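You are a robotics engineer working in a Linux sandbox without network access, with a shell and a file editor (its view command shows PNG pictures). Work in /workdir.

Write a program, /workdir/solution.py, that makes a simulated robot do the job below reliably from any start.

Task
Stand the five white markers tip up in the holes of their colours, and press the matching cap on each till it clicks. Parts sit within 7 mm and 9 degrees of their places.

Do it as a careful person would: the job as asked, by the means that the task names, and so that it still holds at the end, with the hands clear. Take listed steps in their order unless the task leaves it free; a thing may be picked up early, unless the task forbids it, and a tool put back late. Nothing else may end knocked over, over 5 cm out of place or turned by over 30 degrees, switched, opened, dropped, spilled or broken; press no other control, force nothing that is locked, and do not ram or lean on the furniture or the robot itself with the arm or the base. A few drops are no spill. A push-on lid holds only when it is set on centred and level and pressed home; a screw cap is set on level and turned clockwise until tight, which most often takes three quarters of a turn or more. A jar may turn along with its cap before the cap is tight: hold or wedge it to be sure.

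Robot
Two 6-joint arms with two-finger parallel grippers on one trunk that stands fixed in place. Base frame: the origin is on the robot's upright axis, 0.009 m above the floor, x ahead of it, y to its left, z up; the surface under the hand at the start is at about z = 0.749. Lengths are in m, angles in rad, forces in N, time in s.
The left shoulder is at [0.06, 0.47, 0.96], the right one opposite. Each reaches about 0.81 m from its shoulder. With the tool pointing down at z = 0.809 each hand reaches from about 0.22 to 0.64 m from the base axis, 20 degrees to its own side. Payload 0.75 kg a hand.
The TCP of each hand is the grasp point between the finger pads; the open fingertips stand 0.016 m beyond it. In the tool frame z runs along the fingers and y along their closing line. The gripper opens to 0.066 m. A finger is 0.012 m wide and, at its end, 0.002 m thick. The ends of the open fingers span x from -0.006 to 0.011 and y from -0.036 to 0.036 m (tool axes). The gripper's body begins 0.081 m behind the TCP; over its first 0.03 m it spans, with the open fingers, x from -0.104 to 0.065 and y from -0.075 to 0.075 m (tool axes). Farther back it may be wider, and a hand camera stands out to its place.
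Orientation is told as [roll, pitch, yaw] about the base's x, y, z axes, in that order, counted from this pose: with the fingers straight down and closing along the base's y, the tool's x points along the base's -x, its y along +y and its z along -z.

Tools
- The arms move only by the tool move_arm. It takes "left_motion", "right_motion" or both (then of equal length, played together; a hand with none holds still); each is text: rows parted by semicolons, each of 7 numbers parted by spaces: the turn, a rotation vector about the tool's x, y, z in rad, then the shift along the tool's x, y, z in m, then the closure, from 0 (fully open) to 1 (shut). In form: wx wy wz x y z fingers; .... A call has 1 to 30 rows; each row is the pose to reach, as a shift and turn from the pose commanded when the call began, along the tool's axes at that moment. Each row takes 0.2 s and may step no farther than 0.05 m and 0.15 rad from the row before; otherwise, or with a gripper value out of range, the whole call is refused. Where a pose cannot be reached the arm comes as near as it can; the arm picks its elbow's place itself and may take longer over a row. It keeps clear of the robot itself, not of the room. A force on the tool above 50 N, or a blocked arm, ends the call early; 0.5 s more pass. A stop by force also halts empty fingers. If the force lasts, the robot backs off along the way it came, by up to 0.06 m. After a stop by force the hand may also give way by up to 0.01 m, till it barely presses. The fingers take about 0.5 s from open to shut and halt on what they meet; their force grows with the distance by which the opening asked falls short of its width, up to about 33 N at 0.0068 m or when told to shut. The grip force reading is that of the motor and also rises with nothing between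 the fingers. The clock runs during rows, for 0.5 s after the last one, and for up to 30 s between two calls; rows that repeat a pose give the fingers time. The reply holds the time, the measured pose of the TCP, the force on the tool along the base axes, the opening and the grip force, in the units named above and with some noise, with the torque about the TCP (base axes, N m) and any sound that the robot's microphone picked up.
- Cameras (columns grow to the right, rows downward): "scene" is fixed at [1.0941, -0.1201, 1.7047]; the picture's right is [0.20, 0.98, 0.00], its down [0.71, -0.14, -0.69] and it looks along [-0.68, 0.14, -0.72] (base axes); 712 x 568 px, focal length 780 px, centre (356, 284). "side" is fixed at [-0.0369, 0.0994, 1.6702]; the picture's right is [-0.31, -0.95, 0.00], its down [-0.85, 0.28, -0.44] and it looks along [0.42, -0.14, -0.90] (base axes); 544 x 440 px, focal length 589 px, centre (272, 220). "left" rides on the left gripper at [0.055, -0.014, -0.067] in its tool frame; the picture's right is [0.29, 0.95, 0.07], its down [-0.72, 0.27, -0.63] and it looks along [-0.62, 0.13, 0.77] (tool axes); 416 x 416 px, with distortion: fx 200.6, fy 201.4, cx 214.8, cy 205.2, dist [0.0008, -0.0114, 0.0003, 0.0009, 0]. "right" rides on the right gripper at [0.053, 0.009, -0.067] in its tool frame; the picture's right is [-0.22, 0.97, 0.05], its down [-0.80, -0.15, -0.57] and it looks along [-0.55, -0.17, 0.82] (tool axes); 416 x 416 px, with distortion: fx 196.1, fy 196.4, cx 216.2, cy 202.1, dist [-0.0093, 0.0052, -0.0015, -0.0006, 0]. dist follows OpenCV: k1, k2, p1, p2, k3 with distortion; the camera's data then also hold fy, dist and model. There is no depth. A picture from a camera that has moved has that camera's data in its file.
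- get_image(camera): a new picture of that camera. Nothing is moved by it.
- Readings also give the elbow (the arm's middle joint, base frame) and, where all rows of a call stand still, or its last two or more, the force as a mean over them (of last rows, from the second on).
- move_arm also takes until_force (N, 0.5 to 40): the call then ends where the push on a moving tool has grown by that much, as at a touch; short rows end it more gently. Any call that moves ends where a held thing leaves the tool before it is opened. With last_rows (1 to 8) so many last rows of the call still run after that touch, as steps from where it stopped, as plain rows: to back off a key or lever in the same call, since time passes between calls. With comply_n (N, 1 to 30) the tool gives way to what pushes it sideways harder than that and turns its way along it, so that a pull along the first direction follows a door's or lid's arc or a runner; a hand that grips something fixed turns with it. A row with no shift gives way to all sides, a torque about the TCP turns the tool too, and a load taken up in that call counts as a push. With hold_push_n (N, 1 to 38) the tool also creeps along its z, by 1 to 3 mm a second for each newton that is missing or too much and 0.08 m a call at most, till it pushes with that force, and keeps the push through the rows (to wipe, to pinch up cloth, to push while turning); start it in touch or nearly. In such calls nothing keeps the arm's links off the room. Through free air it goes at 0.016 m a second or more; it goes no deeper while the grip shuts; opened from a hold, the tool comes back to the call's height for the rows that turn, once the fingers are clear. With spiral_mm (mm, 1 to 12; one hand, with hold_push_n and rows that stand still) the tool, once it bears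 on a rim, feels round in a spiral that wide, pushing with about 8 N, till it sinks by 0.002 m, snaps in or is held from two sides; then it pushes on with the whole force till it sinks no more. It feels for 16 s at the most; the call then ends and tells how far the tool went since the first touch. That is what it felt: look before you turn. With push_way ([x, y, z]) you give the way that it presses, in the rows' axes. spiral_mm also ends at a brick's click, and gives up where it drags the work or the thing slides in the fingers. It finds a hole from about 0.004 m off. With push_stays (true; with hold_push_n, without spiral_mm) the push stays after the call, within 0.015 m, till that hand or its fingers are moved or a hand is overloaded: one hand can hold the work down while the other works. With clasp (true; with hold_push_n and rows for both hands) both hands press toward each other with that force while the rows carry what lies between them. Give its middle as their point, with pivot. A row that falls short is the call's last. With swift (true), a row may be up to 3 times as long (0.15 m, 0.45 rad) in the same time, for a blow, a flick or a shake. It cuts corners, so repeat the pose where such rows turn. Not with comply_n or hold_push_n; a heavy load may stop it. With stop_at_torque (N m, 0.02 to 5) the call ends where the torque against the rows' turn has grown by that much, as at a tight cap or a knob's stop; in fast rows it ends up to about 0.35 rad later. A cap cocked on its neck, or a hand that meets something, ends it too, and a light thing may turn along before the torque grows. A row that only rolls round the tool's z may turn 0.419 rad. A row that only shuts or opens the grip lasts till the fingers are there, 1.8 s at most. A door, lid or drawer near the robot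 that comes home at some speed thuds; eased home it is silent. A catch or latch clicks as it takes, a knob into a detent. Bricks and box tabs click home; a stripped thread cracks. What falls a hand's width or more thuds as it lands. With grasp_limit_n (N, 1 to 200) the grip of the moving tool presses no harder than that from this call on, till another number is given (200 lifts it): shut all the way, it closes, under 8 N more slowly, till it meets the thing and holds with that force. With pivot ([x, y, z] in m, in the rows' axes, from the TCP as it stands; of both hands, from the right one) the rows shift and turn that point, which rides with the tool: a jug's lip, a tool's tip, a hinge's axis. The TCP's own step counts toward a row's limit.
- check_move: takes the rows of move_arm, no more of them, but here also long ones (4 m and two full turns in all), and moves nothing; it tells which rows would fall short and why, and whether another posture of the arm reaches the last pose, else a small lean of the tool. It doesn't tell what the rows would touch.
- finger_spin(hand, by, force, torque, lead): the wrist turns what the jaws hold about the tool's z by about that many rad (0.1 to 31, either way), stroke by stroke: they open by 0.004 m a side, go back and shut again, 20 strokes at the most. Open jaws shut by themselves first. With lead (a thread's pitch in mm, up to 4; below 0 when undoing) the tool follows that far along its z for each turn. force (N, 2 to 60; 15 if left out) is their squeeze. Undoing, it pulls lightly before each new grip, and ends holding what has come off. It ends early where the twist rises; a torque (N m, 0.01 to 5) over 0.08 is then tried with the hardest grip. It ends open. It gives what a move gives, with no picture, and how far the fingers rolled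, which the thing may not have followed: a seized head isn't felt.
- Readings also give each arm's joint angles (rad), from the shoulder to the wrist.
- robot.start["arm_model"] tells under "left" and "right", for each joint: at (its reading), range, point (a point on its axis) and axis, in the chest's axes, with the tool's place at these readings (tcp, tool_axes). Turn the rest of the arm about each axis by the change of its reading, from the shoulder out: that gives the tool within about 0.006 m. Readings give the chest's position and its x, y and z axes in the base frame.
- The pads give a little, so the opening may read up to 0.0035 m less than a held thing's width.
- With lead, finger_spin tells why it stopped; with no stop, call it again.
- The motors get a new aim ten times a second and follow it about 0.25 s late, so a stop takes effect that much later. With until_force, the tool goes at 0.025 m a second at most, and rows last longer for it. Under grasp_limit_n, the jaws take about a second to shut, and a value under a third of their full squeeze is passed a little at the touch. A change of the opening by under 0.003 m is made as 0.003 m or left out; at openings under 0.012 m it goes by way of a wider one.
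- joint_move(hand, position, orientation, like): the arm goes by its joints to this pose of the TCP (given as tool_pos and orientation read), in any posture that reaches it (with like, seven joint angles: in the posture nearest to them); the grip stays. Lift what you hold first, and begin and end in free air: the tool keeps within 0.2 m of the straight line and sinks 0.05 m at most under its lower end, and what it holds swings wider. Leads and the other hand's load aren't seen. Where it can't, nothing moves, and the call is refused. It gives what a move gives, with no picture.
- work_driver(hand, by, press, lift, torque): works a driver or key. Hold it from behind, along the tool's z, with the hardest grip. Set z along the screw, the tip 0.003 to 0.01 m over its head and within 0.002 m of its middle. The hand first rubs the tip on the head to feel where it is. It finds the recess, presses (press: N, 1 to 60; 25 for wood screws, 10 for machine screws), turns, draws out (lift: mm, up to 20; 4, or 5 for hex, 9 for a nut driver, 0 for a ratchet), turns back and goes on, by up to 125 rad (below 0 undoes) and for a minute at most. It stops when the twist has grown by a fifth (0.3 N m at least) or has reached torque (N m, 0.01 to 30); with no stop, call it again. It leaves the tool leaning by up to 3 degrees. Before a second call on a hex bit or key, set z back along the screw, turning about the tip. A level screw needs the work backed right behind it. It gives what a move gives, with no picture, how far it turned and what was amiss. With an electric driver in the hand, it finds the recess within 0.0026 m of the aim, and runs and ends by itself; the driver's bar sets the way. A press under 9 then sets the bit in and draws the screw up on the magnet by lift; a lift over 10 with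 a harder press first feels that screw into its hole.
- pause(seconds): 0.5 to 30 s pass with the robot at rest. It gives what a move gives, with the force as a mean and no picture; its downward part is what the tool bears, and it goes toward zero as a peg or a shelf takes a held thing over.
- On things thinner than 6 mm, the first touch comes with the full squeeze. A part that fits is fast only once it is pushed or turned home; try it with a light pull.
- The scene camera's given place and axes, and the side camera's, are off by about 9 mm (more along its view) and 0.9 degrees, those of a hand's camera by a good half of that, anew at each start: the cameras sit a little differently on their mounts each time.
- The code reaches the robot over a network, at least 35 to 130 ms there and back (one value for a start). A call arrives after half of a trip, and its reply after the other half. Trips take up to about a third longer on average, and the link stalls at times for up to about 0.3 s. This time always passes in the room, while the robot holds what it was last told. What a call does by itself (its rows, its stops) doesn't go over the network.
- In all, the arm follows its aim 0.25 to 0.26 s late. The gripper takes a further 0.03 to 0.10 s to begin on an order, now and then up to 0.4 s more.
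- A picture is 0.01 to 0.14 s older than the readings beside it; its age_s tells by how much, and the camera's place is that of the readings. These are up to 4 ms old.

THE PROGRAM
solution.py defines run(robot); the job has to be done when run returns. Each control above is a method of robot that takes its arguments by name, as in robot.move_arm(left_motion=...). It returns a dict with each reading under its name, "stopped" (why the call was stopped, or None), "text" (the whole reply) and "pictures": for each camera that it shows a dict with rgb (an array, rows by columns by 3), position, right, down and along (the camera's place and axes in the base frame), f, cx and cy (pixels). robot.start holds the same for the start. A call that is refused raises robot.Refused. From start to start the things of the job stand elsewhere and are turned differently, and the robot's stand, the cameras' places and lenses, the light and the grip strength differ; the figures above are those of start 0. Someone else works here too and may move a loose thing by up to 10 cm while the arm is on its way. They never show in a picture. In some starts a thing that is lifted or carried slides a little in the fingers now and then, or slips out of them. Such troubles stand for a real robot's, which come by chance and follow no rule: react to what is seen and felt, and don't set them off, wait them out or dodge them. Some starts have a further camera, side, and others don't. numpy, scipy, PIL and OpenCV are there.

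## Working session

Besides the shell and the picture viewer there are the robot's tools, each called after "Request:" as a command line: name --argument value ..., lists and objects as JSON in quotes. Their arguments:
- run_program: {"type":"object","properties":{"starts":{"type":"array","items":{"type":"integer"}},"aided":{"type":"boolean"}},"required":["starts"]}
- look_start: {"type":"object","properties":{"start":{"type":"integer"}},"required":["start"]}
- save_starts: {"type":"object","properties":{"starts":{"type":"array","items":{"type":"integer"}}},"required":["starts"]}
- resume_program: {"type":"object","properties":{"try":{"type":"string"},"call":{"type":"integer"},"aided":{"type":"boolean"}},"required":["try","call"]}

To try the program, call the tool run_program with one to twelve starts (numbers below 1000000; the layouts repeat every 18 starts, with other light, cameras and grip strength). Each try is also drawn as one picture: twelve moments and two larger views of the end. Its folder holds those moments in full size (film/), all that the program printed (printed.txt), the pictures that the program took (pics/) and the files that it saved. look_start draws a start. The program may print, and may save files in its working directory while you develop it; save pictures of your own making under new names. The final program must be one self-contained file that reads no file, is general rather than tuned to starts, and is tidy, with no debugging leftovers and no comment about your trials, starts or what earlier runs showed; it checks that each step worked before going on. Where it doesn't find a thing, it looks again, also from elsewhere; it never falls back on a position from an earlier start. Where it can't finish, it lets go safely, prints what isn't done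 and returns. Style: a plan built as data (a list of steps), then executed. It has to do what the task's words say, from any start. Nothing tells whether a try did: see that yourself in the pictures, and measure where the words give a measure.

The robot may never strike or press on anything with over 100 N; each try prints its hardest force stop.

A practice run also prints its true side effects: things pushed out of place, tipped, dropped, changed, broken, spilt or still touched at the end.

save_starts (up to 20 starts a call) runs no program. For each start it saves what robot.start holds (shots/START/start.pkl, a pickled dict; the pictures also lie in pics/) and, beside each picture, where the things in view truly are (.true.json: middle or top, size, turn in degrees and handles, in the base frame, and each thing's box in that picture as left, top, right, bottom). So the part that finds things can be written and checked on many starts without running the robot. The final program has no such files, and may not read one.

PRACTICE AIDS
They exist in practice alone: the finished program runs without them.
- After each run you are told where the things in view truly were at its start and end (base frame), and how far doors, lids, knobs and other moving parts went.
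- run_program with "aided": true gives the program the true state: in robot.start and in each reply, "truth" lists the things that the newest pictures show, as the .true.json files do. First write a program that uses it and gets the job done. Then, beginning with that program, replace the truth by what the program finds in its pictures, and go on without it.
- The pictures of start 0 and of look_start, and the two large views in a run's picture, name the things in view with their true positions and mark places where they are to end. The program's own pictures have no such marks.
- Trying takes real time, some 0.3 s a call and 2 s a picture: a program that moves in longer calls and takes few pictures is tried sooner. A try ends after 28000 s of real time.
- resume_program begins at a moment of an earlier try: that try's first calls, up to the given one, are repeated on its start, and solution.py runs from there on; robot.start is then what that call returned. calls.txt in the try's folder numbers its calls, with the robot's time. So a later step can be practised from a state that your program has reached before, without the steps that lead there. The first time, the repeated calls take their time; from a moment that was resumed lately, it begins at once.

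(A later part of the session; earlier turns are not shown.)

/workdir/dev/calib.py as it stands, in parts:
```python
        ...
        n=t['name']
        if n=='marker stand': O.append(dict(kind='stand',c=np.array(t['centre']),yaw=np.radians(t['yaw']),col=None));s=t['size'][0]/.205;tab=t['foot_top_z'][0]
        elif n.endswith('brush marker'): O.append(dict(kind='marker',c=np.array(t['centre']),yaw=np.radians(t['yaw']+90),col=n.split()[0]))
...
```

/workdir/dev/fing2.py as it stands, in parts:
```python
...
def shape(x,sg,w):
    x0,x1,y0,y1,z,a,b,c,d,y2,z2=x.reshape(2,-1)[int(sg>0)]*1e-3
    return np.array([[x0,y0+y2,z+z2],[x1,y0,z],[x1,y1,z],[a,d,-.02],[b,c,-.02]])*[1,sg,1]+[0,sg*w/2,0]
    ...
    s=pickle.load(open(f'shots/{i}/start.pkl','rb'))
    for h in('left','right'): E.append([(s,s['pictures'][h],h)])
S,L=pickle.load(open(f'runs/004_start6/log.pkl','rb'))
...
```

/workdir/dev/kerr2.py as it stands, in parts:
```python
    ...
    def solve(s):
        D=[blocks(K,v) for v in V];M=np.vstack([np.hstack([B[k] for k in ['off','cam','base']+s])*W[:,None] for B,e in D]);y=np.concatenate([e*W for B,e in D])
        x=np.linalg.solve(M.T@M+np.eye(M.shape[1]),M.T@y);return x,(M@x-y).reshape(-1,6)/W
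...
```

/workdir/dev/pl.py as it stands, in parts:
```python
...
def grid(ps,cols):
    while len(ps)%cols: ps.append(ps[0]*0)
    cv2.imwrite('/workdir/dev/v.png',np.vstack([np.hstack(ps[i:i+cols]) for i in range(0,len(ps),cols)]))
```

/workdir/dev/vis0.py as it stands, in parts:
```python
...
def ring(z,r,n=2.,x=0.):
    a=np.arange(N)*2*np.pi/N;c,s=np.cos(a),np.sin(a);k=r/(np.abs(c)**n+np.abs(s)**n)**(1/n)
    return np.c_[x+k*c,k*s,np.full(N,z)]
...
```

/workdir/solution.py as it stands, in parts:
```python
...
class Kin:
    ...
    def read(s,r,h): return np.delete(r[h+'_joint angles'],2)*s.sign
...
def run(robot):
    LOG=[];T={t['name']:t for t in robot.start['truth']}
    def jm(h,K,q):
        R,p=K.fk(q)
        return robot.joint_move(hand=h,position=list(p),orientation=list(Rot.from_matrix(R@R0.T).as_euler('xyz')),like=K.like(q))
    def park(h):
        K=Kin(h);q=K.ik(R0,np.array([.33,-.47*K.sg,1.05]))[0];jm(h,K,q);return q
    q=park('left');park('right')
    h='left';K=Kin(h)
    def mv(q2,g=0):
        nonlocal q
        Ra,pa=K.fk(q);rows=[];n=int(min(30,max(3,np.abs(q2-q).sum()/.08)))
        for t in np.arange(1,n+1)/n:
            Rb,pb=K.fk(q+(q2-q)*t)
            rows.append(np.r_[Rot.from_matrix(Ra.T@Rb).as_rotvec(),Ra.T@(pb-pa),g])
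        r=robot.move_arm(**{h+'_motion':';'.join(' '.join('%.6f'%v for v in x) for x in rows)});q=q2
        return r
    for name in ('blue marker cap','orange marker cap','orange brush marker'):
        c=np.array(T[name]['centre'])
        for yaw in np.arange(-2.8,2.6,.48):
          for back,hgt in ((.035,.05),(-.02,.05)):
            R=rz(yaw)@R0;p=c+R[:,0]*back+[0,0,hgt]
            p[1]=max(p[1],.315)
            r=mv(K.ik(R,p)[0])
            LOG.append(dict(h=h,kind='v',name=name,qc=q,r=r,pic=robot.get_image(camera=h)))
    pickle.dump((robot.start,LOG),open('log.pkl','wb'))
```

```bash
mkdir -p /workdir/src; cd /workdir
cat > src/a_geometry.py <<'E'
"""Stand five markers tip up in the holes of their colours and press their caps on.

The arms first look over the table, which locates the parts and calibrates joints, cameras and
fingertips. Each part is then taken with a tilted hand, its lower end toward the hand camera, so
that the camera sees both the part and its goal while the part is brought in.

Poses are 4 x 4 matrices in the base frame. A part's origin is at the end that is to point down
(a marker's butt, a cap's mouth) and its z runs along it. A twist is (turn, shift).
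"""
import itertools
from collections import namedtuple

import cv2
import numpy as np
from scipy.optimize import least_squares
from scipy.spatial.transform import Rotation

X, Y, Z = np.eye(3)


class StepFailed(Exception):
    """A step did not have the effect that it should have."""


# ---------------------------------------------------------------- geometry

def rot(turn):
    return cv2.Rodrigues(np.asarray(turn, float))[0]


def frame(axes=np.eye(3), at=(0, 0, 0)):
    pose = np.eye(4)
    pose[:3, :3], pose[:3, 3] = axes, at
    return pose


def inverse(pose):
    return frame(pose[:3, :3].T, -pose[:3, 3] @ pose[:3, :3])


def carry(pose, points):
    return np.asarray(points) @ pose[:3, :3].T + pose[:3, 3]


def shifted(pose, shift):
    return frame(pose[:3, :3], pose[:3, 3] + shift)


def from_twist(twist):
    return frame(rot(twist[:3]), twist[3:])


def to_twist(pose):
    return np.r_[Rotation.from_matrix(pose[:3, :3]).as_rotvec(), pose[:3, 3]]


def norm(vectors):
    return np.linalg.norm(vectors, axis=-1)


def unit(vectors):
    return vectors / np.maximum(norm(vectors), 1e-12)[..., None]


def heading(vector):
    return np.arctan2(vector[1], vector[0])


def angle_between(a, b):
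    return np.arccos(np.clip(unit(a) @ unit(b), -1, 1))


def distance_to_segment(points, a, b):
    along = np.clip((points - a) @ (b - a) / ((b - a) @ (b - a)), 0, 1)
    return norm(points - a - along[..., None] * (b - a))


def distance_to_box(points, low, high):
    outside = np.maximum(low - points, points - high)
    return norm(np.maximum(outside, 0)) + np.minimum(outside.max(-1), 0)
E
cat > src/b_things.py <<'E'
# ---------------------------------------------------------------- the things of the job

Paint = namedtuple('Paint', 'hue lowest_hue highest_hue least_saturation')
PAINTS = {
    'red': Paint(0, -25, 14, 0.42),
    'orange': Paint(27, 14, 48, 0.50),
    'green': Paint(112, 80, 160, 0.27),
    'blue': Paint(218, 195, 240, 0.33),
    'purple': Paint(272, 246, 305, 0.27),
}
COLOURS = tuple(PAINTS)

# Nominal sizes. The survey measures the factor by which the real ones differ.
LENGTH = {'marker': 0.1265, 'cap': 0.0342}
HALF_WIDTH = 0.0074
SHOULDER = 0.0961
BUTT_MIDDLE, BAND_MIDDLE = 0.0097, 0.0883
HOLE_PITCH = 0.0385
HOLE_DEPTH = 0.040
STAND_SIZE = np.array([0.205, 0.058, 0.0458])

RIM = 32
Patch = namedtuple('Patch', 'points ends hollow')


def rim(height, radius, squareness=2.0):
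    """Points round a circle or a rounded square, given in millimetres."""
    angles = np.arange(RIM) * 2 * np.pi / RIM
    c, s = np.cos(angles), np.sin(angles)
    reach = radius / (abs(c) ** squareness + abs(s) ** squareness) ** (1 / squareness)
    return np.c_[reach * c, reach * s, np.full(RIM, height)] / 1000


def solid(profile, squareness, *ends):
    """A convex coloured piece. An end is free, flush with a white piece or at a step to one."""
    return Patch(np.vstack([rim(z, r, squareness) for z, r in profile]), ends, False)


BUTT = solid([(0, 5.7), (1.5, 6.8), (19.3, 6.95)], 3.8, 'free', 'flush')
BAND = solid([(80.5, 6.9), (95.1, 6.9), (96.1, 6.1)], 3.8, 'flush', 'step')
NIB = solid([(114.4, 2.45), (121.5, 1.85), (126.5, 0.3)], 2.0, 'step', 'free')
CAP = solid([(0, 7.05), (20, 7.12), (28, 7.0), (33, 6.2), (34.2, 4.8)], 3.2, 'free', 'free')
RING = (Patch(rim(0, 15.15), (), False), Patch(rim(0, 9.6), (), True))


class Part:
    """A marker or a cap. Its state is 'lost', 'lying', 'held' or 'placed'."""

    def __init__(self, kind, colour):
        self.kind, self.colour = kind, colour
        self.name = f'{colour} {kind}'
        self.pose, self.state = None, 'lost'
        self.patches = [(patch, colour) for patch in ((BUTT, BAND, NIB) if kind == 'marker' else (CAP,))]
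        self.landmarks = np.outer([BUTT_MIDDLE, BAND_MIDDLE] if kind == 'marker' else [LENGTH[kind] / 2], Z)


class Stand:
    """The block with the holes. Its origin is in the middle of its top, its x along the row."""

    kind = name = 'stand'

    def __init__(self, order):
        self.pose, self.order = None, order
        self.holes = {colour: (i - 2) * HOLE_PITCH * X for i, colour in enumerate(order)}
        self.patches = [(ring._replace(points=ring.points + at), colour)
                        for colour, at in self.holes.items() for ring in RING]
        self.landmarks = np.array(list(self.holes.values()))
E
cat > src/c_vision.py <<'E'
# ---------------------------------------------------------------- pictures

EDGE_INSET = 0.3
EDGE_NOISE = 1.0
MAP_CELL = 0.0015
MAP_GRID = np.stack(np.meshgrid(np.arange(0.12, 0.80, MAP_CELL), np.arange(-0.7, 0.7, MAP_CELL),
                                indexing='ij'), -1)

Blob = namedtuple('Blob', 'centre area axis')
Edges = namedtuple('Edges', 'points slopes misses solid match')


class Picture:
    """A white-balanced picture with its lens and the best known pose of its camera."""

    def __init__(self, camera, data, table, white=None):
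        self.camera = camera
        self.lens = np.array([[data['f'], 0, data['cx'] - 0.5],
                              [0, data.get('fy', data['f']), data['cy'] - 0.5], [0, 0, 1]])
        self.distortion = np.array(data.get('dist', np.zeros(5)), float)
        axes = Rotation.from_matrix(np.c_[data['right'], data['down'], data['along']]).as_matrix()
        self.given_pose = self.pose = frame(axes, data['position'])
        self.joints = self.opening = None
        self.size = np.array(data['rgb'].shape[1::-1])
        self.hidden = np.zeros(data['rgb'].shape[:2], np.uint8)
        rgb = cv2.GaussianBlur(data['rgb'].astype(np.float32), (0, 0), 0.6)
        self.white = self.table_colour(rgb, table) if white is None else white
        self.rgb = rgb / self.white
        hue, saturation, value = cv2.split(cv2.cvtColor(self.rgb, cv2.COLOR_RGB2HSV))
        hue = (hue + 40) % 360 - 40
        self.pale = ((saturation < 0.2) & (value > 0.5)).astype(np.uint8)
        self.labels = np.zeros(hue.shape, np.uint8)
        for label, paint in enumerate(PAINTS.values(), 1):
            vivid = saturation * np.minimum(value / 0.3, 1) > paint.least_saturation
            self.labels[vivid & (hue >= paint.lowest_hue) & (hue < paint.highest_hue)] = label

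    def table_colour(self, rgb, table):
        grid = MAP_GRID[100:270:6, 130:-130:6].reshape(-1, 2)
        pixels = self.project(np.c_[grid, np.full(len(grid), table)])
        inside = self.contains(pixels)
        colours = sample(rgb, pixels[inside]) if inside.sum() > 50 else rgb[::4, ::4].reshape(-1, 3)
        brightness = colours.min(1)
        return np.median(colours[brightness >= 0.75 * np.percentile(brightness, 90)], 0) + 1e-3

    @property
    def eye(self):
        return self.pose[:3, 3]

    def project(self, points):
        local = (points - self.eye) @ self.pose[:3, :3]
        depth = np.maximum(local[..., 2], 1e-3)
        x, y = local[..., 0] / depth, local[..., 1] / depth
        r = np.minimum(x * x + y * y, 3.5)
        k1, k2, p1, p2, k3 = self.distortion
        gain = 1 + r * (k1 + r * (k2 + r * k3)) + 2 * np.clip(p1 * y + p2 * x, -0.01, 0.01)
        return np.stack([x * gain + p2 * r, y * gain + p1 * r], -1) * np.diag(self.lens)[:2] + self.lens[:2, 2]

    def contains(self, pixels, border=2):
        return ((pixels >= border) & (pixels < self.size - 1 - border)).all(-1)

    def shows(self, pixels):
        return self.contains(pixels) & (sample(self.hidden, pixels) == 0)

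    def from_above(self, image, height):
        """An image of this camera, redrawn as a map of the level plane at that height."""
        return sample(image, self.project(np.dstack([MAP_GRID, np.full(MAP_GRID.shape[:2], height)])))

    def blobs(self, height, least_width=0.0):
        """The patches of each colour, as they would lie on the level plane at that height."""
        labels = self.from_above(self.labels, height)
        kernel = np.ones((2 * int(least_width / MAP_CELL / 2) + 1,) * 2, np.uint8)
        found = {colour: [] for colour in COLOURS}
        for label, colour in enumerate(COLOURS, 1):
            mask = cv2.morphologyEx((labels == label).astype(np.uint8), cv2.MORPH_OPEN, kernel)
            for contour in cv2.findContours(mask, cv2.RETR_EXTERNAL, cv2.CHAIN_APPROX_SIMPLE)[0]:
                m = cv2.moments(cv2.convexHull(contour))
                area = m['m00'] * MAP_CELL ** 2
                if 60e-6 < area < 2000e-6:
                    centre = MAP_GRID[0, 0] + MAP_CELL * np.array([m['m01'], m['m10']]) / m['m00']
                    axis = np.arctan2(2 * m['mu11'], m['mu02'] - m['mu20']) / 2
                    found[colour].append(Blob(np.r_[centre, height], area, rot(axis * Z) @ X))
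        return found

    def outline(self, points, patch):
        """Points along the border that a convex patch shows, with their outward normals."""
        pixels = self.project(points)
        if not self.contains(pixels).any() or abs(pixels).max() > 1500:
            return None
        first = cv2.convexHull(pixels.astype(np.float32), returnPoints=False)[:, 0]
        second = np.roll(first, -1)
        outward = (pixels[first] + pixels[second]) / 2 - pixels.mean(0)
        rims = points.reshape(-1, RIM, 3)
        for (index, neighbour), end in zip(((0, 1), (len(rims) - 1, -2)), patch.ends):
            centre = rims[index].mean(0)
            inward = rims[neighbour].mean(0) - centre
            if end == 'free' or inward @ (centre - self.eye) < 0:
                continue
            keep = (first // RIM != index) | (second // RIM != index)
            first, second, outward = first[keep], second[keep], outward[keep]
            if end == 'flush':
                facing = (unit(rims[index] - centre) * unit(self.eye - rims[index])).sum(1)
                near = np.flatnonzero(facing > 0.45)
                arc = rims[index][near]
                first, second = np.r_[first, index * RIM + near], np.r_[second, index * RIM + (near + 1) % RIM]
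                outward = np.r_[outward, self.project(arc) - self.project(arc + 0.05 * inward)]
        sides = pixels[second] - pixels[first]
        reached = np.cumsum(norm(sides))
        if len(sides) < 2 or reached[-1] < 5:
            return None
        normals = unit(sides[:, ::-1] * (1, -1))
        normals *= np.sign((normals * outward).sum(1, keepdims=True)) * (-1 if patch.hollow else 1)
        stations = np.arange(1, reached[-1], 2.0)
        side = np.searchsorted(reached, stations)
        back = ((reached[side] - stations) / norm(sides)[side])[:, None]
        return points[first[side]] * back + points[second[side]] * (1 - back), normals[side]

    def colour_edges(self, pixels, normals, colour, reach):
        """How far along each normal that colour ends, and whether it does within reach."""
        track = tracks(pixels, normals, reach)
        tint = np.cos(np.radians(PAINTS[colour].hue - np.array([0, 120, 240]))) * 2 / 3
        own = sample(self.labels, track) == COLOURS.index(colour) + 1
        return steepest_fall(sample(self.rgb, track) @ tint, own, ~own & self.shows(track))

    def slopes(self, points, normals):
        """Pixels that the points move along their normals for each metre along x, y and z."""
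        moved = self.project(points[:, None] + 1e-5 * np.eye(3)) - self.project(points)[:, None]
        return (moved * normals[:, None]).sum(-1) / 1e-5

    def edges(self, patches, pose, scale, reach):
        """Compare the outline of a thing at that pose with the picture. None if it is out of view."""
        rows, hits, shown, total = [], 0, 0, 0
        for patch, colour in patches:
            border = self.outline(carry(pose, patch.points * scale), patch)
            if border is None:
                continue
            points, normals = border
            pixels = self.project(points)
            offsets, found = self.colour_edges(pixels, normals, colour, reach)
            is_solid = np.full(len(points), bool(patch.ends))
            misses = -offsets - EDGE_INSET * is_solid
            visible = self.shows(pixels) & self.shows(pixels + 2.5 * normals)
            rows.append(np.c_[points, self.slopes(points, normals), misses, is_solid][found & visible])
            hits += (found & visible & (abs(misses) < 1.2)).sum()
            shown, total = shown + visible.sum(), total + len(points)
        if shown < max(8, 0.15 * total):
            return None
        rows = np.vstack(rows)
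        return Edges(rows[:, :3], rows[:, 3:6], rows[:, 6], rows[:, 7], hits / shown)


def sample(image, pixels):
    where = np.clip(pixels, -9, 9999).astype(np.float32).reshape(len(pixels), -1, 2)
    mode = cv2.INTER_NEAREST if image.dtype == np.uint8 else cv2.INTER_LINEAR
    return cv2.remap(image, where, None, mode).reshape(pixels.shape[:-1] + image.shape[2:])


def tracks(pixels, normals, reach):
    """Search lines across an outline, in steps of half a pixel."""
    return pixels[:, None] + np.arange(-reach - 2.5, reach + 2.6, 0.5)[:, None] * normals[:, None]


def steepest_fall(values, inside, outside):
    """Where on each search line the values fall from an inside to an outside stretch."""
    fall = values[:, :-2] - values[:, 2:]
    core = fall[:, 4:-4]
    offsets = (np.arange(core.shape[1]) - core.shape[1] // 2) / 2
    peaks = (inside[:, :-10] | inside[:, 2:-8]) & outside[:, 10:] & (core >= fall[:, 3:-5]) & (core >= fall[:, 5:-3])
    strength = np.where(peaks, core, 0) / (1 + (offsets / offsets[-1]) ** 2)
    best = strength.argmax(1)
    around = np.take_along_axis(fall, best[:, None] + np.arange(9), 1)
    weights = np.maximum(around - 0.3 * around[:, 4:5], 0)
    return offsets[best] + weights @ np.linspace(-2, 2, 9) / (weights.sum(1) + 1e-9), strength.max(1) > 0.015


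def twist_slopes(points, slopes):
    return np.c_[np.cross(points, slopes), slopes]


def robust_weights(misses, reach):
    return 1 / np.sqrt(1 + (misses / (0.25 * reach)) ** 2) / EDGE_NOISE


def fit_pose(patches, pose, scale, pictures, pivot, spread, reaches=(6, 4, 2, 2)):
    """Fit a thing's outline to pictures. It may move about the pivot frame by about `spread`."""
    twist, local = np.zeros(6), inverse(pivot) @ pose
    prior = 1 / np.r_[spread, np.full(len(pictures), 0.25)] ** 2
    for reach in reaches:
        normal, gradient = np.diag(prior), np.r_[twist, np.zeros(len(pictures))] * prior
        for picture, own_inset in zip(pictures, np.eye(len(pictures))):
            edges = picture.edges(patches, pose, scale, reach)
            if edges is not None:
                slopes = twist_slopes(carry(inverse(pivot), edges.points) - twist[3:], edges.slopes @ pivot[:3, :3])
                weights = robust_weights(edges.misses, reach)
                rows = np.c_[slopes, np.outer(edges.solid, own_inset)] * weights[:, None]
                normal += rows.T @ rows
                gradient += rows.T @ (edges.misses * weights)
        twist -= np.linalg.solve(normal, gradient)[:6]
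        pose = pivot @ from_twist(twist) @ local
    return pose


def match(patches, pose, scale, picture):
    """The share of a thing's outline that the picture confirms; None if it is out of view."""
    edges = picture.edges(patches, pose, scale, 2)
    return None if edges is None else edges.match
E
cat > src/d_find.py <<'E'
# ---------------------------------------------------------------- finding things

Sighting = namedtuple('Sighting', 'thing pose quality picture')
ON_TABLE = np.array([0.02, 0.02, 0.3, 0.01, 0.01, 0.001])
NEAR_TABLE = np.array([0.08, 0.08, 0.3, 0.03, 0.03, 0.02])


def lying_pose(middle, axis, length):
    axes = rot(heading(axis) * Z) @ rot(np.pi / 2 * Y)
    return frame(axes, middle - axes[:, 2] * length / 2)


def barrel_is_white(pose, scale, picture):
    along = np.linspace(0.028, 0.072, 12)[:, None] * Z
    pixels = picture.project(carry(pose, np.vstack([along + side * Y for side in (-0.004, 0, 0.004)]) * scale))
    pixels = pixels[picture.shows(pixels)]
    return len(pixels) > 0 and np.percentile(sample(picture.rgb, pixels).min(1), 60) > 0.45


def guesses(part, blobs, scale):
    """Poses in which a lying part would give some of these blobs."""
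    length = LENGTH[part.kind] * scale
    if part.kind == 'cap':
        return [lying_pose(blob.centre, blob.axis, length) for blob in blobs if blob.area > 200e-6]
    apart = (BAND_MIDDLE - BUTT_MIDDLE) * scale
    share = (length / 2 - BUTT_MIDDLE * scale) / apart
    return [lying_pose(butt.centre + share * (band.centre - butt.centre), band.centre - butt.centre, length)
            for butt, band in itertools.permutations(blobs, 2)
            if 0.75 < norm(band.centre - butt.centre) / apart < 1.3]


def sight_parts(parts, picture, table, scale, spread):
    blobs = picture.blobs(table + HALF_WIDTH, least_width=0.004)
    sightings = []
    for part in parts:
        for pose in guesses(part, blobs[part.colour], scale):
            pivot = frame(at=carry(pose, part.landmarks).mean(0))
            pose = fit_pose(part.patches, pose, scale, [picture], pivot, spread)
            quality = match(part.patches, pose, scale, picture) or 0
            if quality > 0.6 and (part.kind == 'cap' or barrel_is_white(pose, scale, picture)):
                sightings.append(Sighting(part, pose, quality, picture))
    return sightings


def sight_stand(picture, table, scale, spread):
    """Look for five rings of different colours, evenly spaced in a row."""
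    rings = [(colour, blob.centre) for colour, blobs in picture.blobs(table + STAND_SIZE[2] * scale).items()
             for blob in blobs if blob.area > 300e-6]
    sightings = []
    for (_, a), (_, b) in itertools.combinations(rings, 2):
        if not 0.75 < norm(b - a) / (4 * HOLE_PITCH) < 1.3:
            continue
        order = tuple(colour for place in np.linspace(a, b, 5) for colour, at in rings if norm(at - place) < 0.008)
        if sorted(order) == sorted(COLOURS):
            stand, pose = Stand(order), frame(rot(heading(b - a) * Z), (a + b) / 2)
            pose = fit_pose(stand.patches, pose, scale, [picture], pose, spread)
            quality = match(stand.patches, pose, scale, picture) or 0
            if quality > 0.5:
                sightings.append(Sighting(stand, pose, quality, picture))
    return sightings
E
cat > dev/build.py <<'E'
import glob,sys
s='\n\n'.join(open(f).read() for f in sorted(glob.glob('/workdir/src/*.py')))
open('/workdir/dev/sol.py','w').write(s)
if len(sys.argv)>1:
    if sys.argv[1]!='final': s+=''.join('\n\n'+open('/workdir/dev/'+f+'.py').read() for f in sys.argv[1:])
    open('/workdir/solution.py','w').write(s)
E
cat > dev/t_find.py <<'E'
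import sys; sys.path.insert(0,'/workdir/dev')
from sol import *
import pickle,json,glob,time
np.set_printoptions(precision=2,suppress=True,linewidth=200)
Q={};t0=time.time()
for i in range(60):
    s=pickle.load(open(f'/workdir/shots/{i}/start.pkl','rb'));th={}
    for f in glob.glob(f'/workdir/shots/{i}/pics/*.true.json'):
        for t in json.load(open(f))['things']: th[t['name'].replace('brush marker','marker').replace('marker cap','cap').replace('marker stand','stand')]=t
    parts=[Part(k,c) for k in LENGTH for c in COLOURS];out=[]
    for p in parts:
        if th[p.name]['tilt']<80: print('tilt',i,th[p.name])
    for c in ('scene','side'):
        P=Picture(c,s['pictures'][c],.757);S=sight_parts(parts,P,.757,1,NEAR_TABLE)+sight_stand(P,.757,1,NEAR_TABLE);ok=set()
        for g in S:
            mid=carry(g.pose,Z*LENGTH.get(g.thing.kind,0)/2);t=th[g.thing.name];good=norm(mid[:2]-t['centre'][:2])<.06
            if good and g.thing.kind=='marker' and np.cos(heading(g.pose[:3,2])-np.radians(t['yaw']+90))<0: Q.setdefault('rev',[]).append(g.quality);continue
            Q.setdefault((g.thing.kind,bool(good)),[]).append(g.quality)
            if good: ok.add(g.thing.name)
            elif g.quality>.8: out.append(f'{c} F {g.thing.name} {g.quality:.2f} {mid[:2]}')
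        m=[n for n in [p.name for p in parts]+['stand'] if n not in ok]
        if m and c=='scene': out.append(f'{c} miss {m}')
    if out: print(i,'; '.join(out))
for k,v in Q.items(): print(k,len(v),np.percentile(v,[0,5,25,50,95,100]))
print(time.time()-t0)
E
python3 dev/build.py; python3 dev/t_find.py
```

```text
0 scene miss ['blue marker']
2 scene miss ['red marker', 'green cap']
3 side F blue cap 0.85 [0.53 0.68]
4 scene miss ['purple marker']
6 side F orange cap 1.00 [0.76 0.32]; side F orange cap 0.96 [0.69 0.42]
7 scene F orange cap 0.96 [0.71 0.24]; scene F blue cap 0.89 [0.52 0.42]; side F red cap 0.85 [0.76 0.21]; side F red cap 0.92 [0.65 0.47]; side F orange cap 1.00 [0.77 0.13]; side F orange cap 1.00 [0.71 0.23]; side F blue cap 0.86 [0.52 0.52]; side F blue cap 0.86 [0.52 0.41]
9 side F blue cap 0.92 [0.49 0.61]
10 side F red cap 0.81 [0.72 0.47]; side F orange cap 1.00 [0.65 0.38]
11 scene F blue cap 1.00 [0.61 0.48]; side F blue cap 0.84 [0.64 0.57]; side F blue cap 0.92 [0.62 0.46]
12 scene miss ['blue marker']; side F orange cap 1.00 [0.79 0.19]; side F orange cap 1.00 [0.73 0.29]; side F blue cap 0.87 [0.55 0.49]
13 scene miss ['orange marker']; side F blue cap 0.92 [0.52 0.46]
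15 side F red cap 0.85 [0.65 0.52]; side F blue cap 0.88 [0.53 0.57]
17 side F orange cap 0.96 [0.78 0.24]
18 side F red cap 0.88 [0.77 0.29]
19 side F blue cap 0.88 [0.64 0.63]
20 side F orange cap 1.00 [0.72 0.37]; side F orange cap 0.95 [0.65 0.46]
21 scene miss ['orange marker']; side F blue cap 0.86 [0.59 0.62]; side F blue cap 0.81 [0.54 0.68]
22 scene miss ['purple marker']
23 scene miss ['red marker', 'purple marker']
25 side F blue cap 0.90 [0.51 0.54]
26 scene F blue cap 0.81 [0.58 0.39]
30 scene miss ['orange marker']; side F orange cap 0.85 [0.75 0.3 ]
31 side F blue cap 0.82 [0.5  0.48]
32 side F blue cap 0.87 [0.56 0.67]; side F blue cap 0.93 [0.56 0.56]
33 side F orange cap 0.96 [0.77 0.15]
34 scene F red cap 0.81 [0.75 0.28]; scene F orange cap 0.97 [0.76 0.2 ]; scene F orange cap 1.00 [0.7 0.3]; side F blue cap 0.82 [0.57 0.54]; side F blue cap 0.96 [0.53 0.61]; side F blue cap 0.91 [0.52 0.49]
35 side F orange cap 0.96 [0.78 0.24]; side F blue cap 1.00 [0.61 0.45]
38 scene miss ['green cap']; side F red cap 0.89 [0.67 0.47]
41 scene miss ['red marker']
42 scene miss ['green marker', 'green cap']; side F blue cap 0.92 [0.49 0.56]
43 scene F orange cap 0.88 [0.7  0.23]; side F orange cap 0.92 [0.72 0.23]; side F blue cap 0.94 [0.53 0.54]; side F blue cap 0.96 [0.53 0.42]
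44 side F blue cap 0.92 [0.58 0.39]
46 scene F blue cap 0.89 [0.37 0.63]; side F orange cap 0.82 [0.65 0.36]; side F orange cap 0.95 [0.58 0.45]
47 side F orange cap 1.00 [0.79 0.26]
48 side F blue cap 0.90 [0.56 0.63]; side F blue cap 0.81 [0.56 0.58]
50 scene miss ['red marker']; side F blue cap 0.88 [0.57 0.57]
51 scene miss ['orange marker']; side F red cap 0.87 [0.73 0.23]; side F red cap 0.87 [0.7  0.34]; side F orange cap 1.00 [0.74 0.15]; side F orange cap 1.00 [0.68 0.25]; side F blue cap 0.86 [0.52 0.57]; side F blue cap 1.00 [0.51 0.46]
53 scene F blue cap 0.83 [0.6  0.48]; side F blue cap 0.84 [0.59 0.43]
54 side F red cap 1.00 [ 0.43 -0.54]
55 scene F blue cap 0.82 [0.63 0.55]; side F orange cap 1.00 [0.8  0.34]
56 scene F blue cap 0.88 [0.38 0.69]
58 side F blue cap 0.91 [0.52 0.67]
59 side F blue cap 0.84 [0.57 0.58]; side F blue cap 0.92 [0.56 0.47]
('marker', True) 549 [0.6  0.67 0.74 0.8  0.9  0.96]
rev 321 [0.6  0.61 0.62 0.64 0.72 0.79]
('cap', False) 170 [0.6  0.61 0.67 0.75 1.   1.  ]
('cap', True) 581 [0.6  0.83 0.96 1.   1.   1.  ]
('stand', True) 113 [0.75 0.83 0.94 0.98 1.   1.  ]
('marker', False) 2 [0.63 0.64 0.65 0.66 0.69 0.69]
26.628592491149902
```

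```bash
cd /workdir && ls -la . src dev runs && cat src/a_geometry.py src/b_things.py
```

```text
.:
total 40
drwxr-xr-x  8 agent agent 4096 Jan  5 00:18 .
drwxr-xr-x 22 root  root  4096 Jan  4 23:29 ..
drwxr-xr-x  2 agent agent 4096 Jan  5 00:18 dev
drwxr-xr-x  2 agent agent 4096 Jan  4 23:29 pics
drwxr-xr-x  8 agent agent 4096 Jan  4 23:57 runs
drwxr-xr-x 62 agent agent 4096 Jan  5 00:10 shots
-rw-r--r--  1 agent agent 3075 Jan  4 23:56 solution.py
drwxr-xr-x  2 agent agent 4096 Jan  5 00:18 src
drwxr-xr-x  3 agent agent 4096 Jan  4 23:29 start0

dev:
total 17884
drwxr-xr-x 2 agent agent    4096 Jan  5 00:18 .
drwxr-xr-x 8 agent agent    4096 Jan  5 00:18 ..
-rw-r--r-- 1 agent agent     308 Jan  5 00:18 build.py
-rw-r--r-- 1 agent agent  387369 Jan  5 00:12 cal0.pkl
-rw-r--r-- 1 agent agent  389907 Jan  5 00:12 cal11.pkl
-rw-r--r-- 1 agent agent  390912 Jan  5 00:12 cal16.pkl
-rw-r--r-- 1 agent agent    6270 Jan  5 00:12 calib.py
-rw-r--r-- 1 agent agent    2088 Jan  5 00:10 col.py
-rw-r--r-- 1 agent agent    3681 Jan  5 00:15 fing.py
-rw-r--r-- 1 agent agent    2641 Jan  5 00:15 fing2.py
-rw-r--r-- 1 agent agent     898 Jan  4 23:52 fr.py
-rw-r--r-- 1 agent agent    1335 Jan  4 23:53 fr2.py
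-rw-r--r-- 1 agent agent    1207 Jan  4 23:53 fr3.py
-rw-r--r-- 1 agent agent     547 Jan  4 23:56 fr4.py
-rw-r--r-- 1 agent agent     628 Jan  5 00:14 fr5.py
-rw-r--r-- 1 agent agent    1396 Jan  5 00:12 kerr.py
-rw-r--r-- 1 agent agent    2109 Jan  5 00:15 kerr2.py
-rw-r--r-- 1 agent agent    1818 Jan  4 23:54 kin0.py
-rw-r--r-- 1 agent agent 3849562 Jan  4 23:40 m0.png
-rw-r--r-- 1 agent agent 3676708 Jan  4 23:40 m1.png
-rw-r--r-- 1 agent agent 3713312 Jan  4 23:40 m2.png
-rw-r--r-- 1 agent agent 1227495 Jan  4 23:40 m3.png
-rw-r--r-- 1 agent agent     523 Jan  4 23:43 mo.py
-rw-r--r-- 1 agent agent     443 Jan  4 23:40 mont.py
-rw-r--r-- 1 agent agent    1057 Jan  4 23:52 pl.py
-rw-r--r-- 1 agent agent    2238 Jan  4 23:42 pnp.py
-rw-r--r-- 1 agent agent   18693 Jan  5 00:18 sol.py
-rw-r--r-- 1 agent agent     963 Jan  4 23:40 summ.py
-rw-r--r-- 1 agent agent    1548 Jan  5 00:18 t_find.py
-rw-r--r-- 1 agent agent 1086362 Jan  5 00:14 v.png
-rw-r--r-- 1 agent agent   39935 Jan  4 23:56 v2.png
-rw-r--r-- 1 agent agent    4070 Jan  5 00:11 vis0.py
-rw-r--r-- 1 agent agent 1345866 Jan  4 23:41 z.png
-rw-r--r-- 1 agent agent     918 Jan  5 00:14 z.py
-rw-r--r-- 1 agent agent 2067652 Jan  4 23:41 z2.png

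runs:
total 32
drwxr-xr-x 8 agent agent 4096 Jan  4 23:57 .
drwxr-xr-x 8 agent agent 4096 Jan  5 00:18 ..
drwxr-xr-x 4 agent agent 4096 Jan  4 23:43 002_start0
drwxr-xr-x 4 agent agent 4096 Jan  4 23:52 003_start0
drwxr-xr-x 4 agent agent 4096 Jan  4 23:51 003_start11
drwxr-xr-x 4 agent agent 4096 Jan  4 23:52 003_start16
drwxr-xr-x 4 agent agent 4096 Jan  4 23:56 004_start6
drwxr-xr-x 4 agent agent 4096 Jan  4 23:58 005_start6

src:
total 32
drwxr-xr-x 2 agent agent  4096 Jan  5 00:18 .
drwxr-xr-x 8 agent agent  4096 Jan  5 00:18 ..
-rw-r--r-- 1 agent agent  2151 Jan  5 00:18 a_geometry.py
-rw-r--r-- 1 agent agent  2721 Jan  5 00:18 b_things.py
-rw-r--r-- 1 agent agent 10835 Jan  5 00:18 c_vision.py
-rw-r--r-- 1 agent agent  2980 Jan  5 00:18 d_find.py
"""Stand five markers tip up in the holes of their colours and press their caps on.

The arms first look over the table, which locates the parts and calibrates joints, cameras and
fingertips. Each part is then taken with a tilted hand, its lower end toward the hand camera, so
that the camera sees both the part and its goal while the part is brought in.

Poses are 4 x 4 matrices in the base frame. A part's origin is at the end that is to point down
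(a marker's butt, a cap's mouth) and its z runs along it. A twist is (turn, shift).
"""
import itertools
from collections import namedtuple

import cv2
import numpy as np
from scipy.optimize import least_squares
from scipy.spatial.transform import Rotation

X, Y, Z = np.eye(3)


class StepFailed(Exception):
    """A step did not have the effect that it should have."""


# ---------------------------------------------------------------- geometry

def rot(turn):
    return cv2.Rodrigues(np.asarray(turn, float))[0]


def frame(axes=np.eye(3), at=(0, 0, 0)):
    pose = np.eye(4)
    pose[:3, :3], pose[:3, 3] = axes, at
    return pose


def inverse(pose):
    return frame(pose[:3, :3].T, -pose[:3, 3] @ pose[:3, :3])


def carry(pose, points):
    return np.asarray(points) @ pose[:3, :3].T + pose[:3, 3]


def shifted(pose, shift):
    return frame(pose[:3, :3], pose[:3, 3] + shift)


def from_twist(twist):
    return frame(rot(twist[:3]), twist[3:])


def to_twist(pose):
    return np.r_[Rotation.from_matrix(pose[:3, :3]).as_rotvec(), pose[:3, 3]]


def norm(vectors):
    return np.linalg.norm(vectors, axis=-1)


def unit(vectors):
    return vectors / np.maximum(norm(vectors), 1e-12)[..., None]


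def heading(vector):
    return np.arctan2(vector[1], vector[0])


def angle_between(a, b):
    return np.arccos(np.clip(unit(a) @ unit(b), -1, 1))


def distance_to_segment(points, a, b):
    along = np.clip((points - a) @ (b - a) / ((b - a) @ (b - a)), 0, 1)
    return norm(points - a - along[..., None] * (b - a))


def distance_to_box(points, low, high):
    outside = np.maximum(low - points, points - high)
    return norm(np.maximum(outside, 0)) + np.minimum(outside.max(-1), 0)
# ---------------------------------------------------------------- the things of the job

Paint = namedtuple('Paint', 'hue lowest_hue highest_hue least_saturation')
PAINTS = {
    'red': Paint(0, -25, 14, 0.42),
    'orange': Paint(27, 14, 48, 0.50),
    'green': Paint(112, 80, 160, 0.27),
    'blue': Paint(218, 195, 240, 0.33),
    'purple': Paint(272, 246, 305, 0.27),
}
COLOURS = tuple(PAINTS)

# Nominal sizes. The survey measures the factor by which the real ones differ.
LENGTH = {'marker': 0.1265, 'cap': 0.0342}
HALF_WIDTH = 0.0074
SHOULDER = 0.0961
BUTT_MIDDLE, BAND_MIDDLE = 0.0097, 0.0883
HOLE_PITCH = 0.0385
HOLE_DEPTH = 0.040
STAND_SIZE = np.array([0.205, 0.058, 0.0458])

RIM = 32
Patch = namedtuple('Patch', 'points ends hollow')


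def rim(height, radius, squareness=2.0):
    """Points round a circle or a rounded square, given in millimetres."""
    angles = np.arange(RIM) * 2 * np.pi / RIM
    c, s = np.cos(angles), np.sin(angles)
    reach = radius / (abs(c) ** squareness + abs(s) ** squareness) ** (1 / squareness)
    return np.c_[reach * c, reach * s, np.full(RIM, height)] / 1000


def solid(profile, squareness, *ends):
    """A convex coloured piece. An end is free, flush with a white piece or at a step to one."""
    return Patch(np.vstack([rim(z, r, squareness) for z, r in profile]), ends, False)


BUTT = solid([(0, 5.7), (1.5, 6.8), (19.3, 6.95)], 3.8, 'free', 'flush')
BAND = solid([(80.5, 6.9), (95.1, 6.9), (96.1, 6.1)], 3.8, 'flush', 'step')
NIB = solid([(114.4, 2.45), (121.5, 1.85), (126.5, 0.3)], 2.0, 'step', 'free')
CAP = solid([(0, 7.05), (20, 7.12), (28, 7.0), (33, 6.2), (34.2, 4.8)], 3.2, 'free', 'free')
RING = (Patch(rim(0, 15.15), (), False), Patch(rim(0, 9.6), (), True))


class Part:
    """A marker or a cap. Its state is 'lost', 'lying', 'held' or 'placed'."""

    def __init__(self, kind, colour):
        self.kind, self.colour = kind, colour
        self.name = f'{colour} {kind}'
        self.pose, self.state = None, 'lost'
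        self.patches = [(patch, colour) for patch in ((BUTT, BAND, NIB) if kind == 'marker' else (CAP,))]
        self.landmarks = np.outer([BUTT_MIDDLE, BAND_MIDDLE] if kind == 'marker' else [LENGTH[kind] / 2], Z)


class Stand:
    """The block with the holes. Its origin is in the middle of its top, its x along the row."""

    kind = name = 'stand'

    def __init__(self, order):
        self.pose, self.order = None, order
        self.holes = {colour: (i - 2) * HOLE_PITCH * X for i, colour in enumerate(order)}
        self.patches = [(ring._replace(points=ring.points + at), colour)
                        for colour, at in self.holes.items() for ring in RING]
        self.landmarks = np.array(list(self.holes.values()))
```

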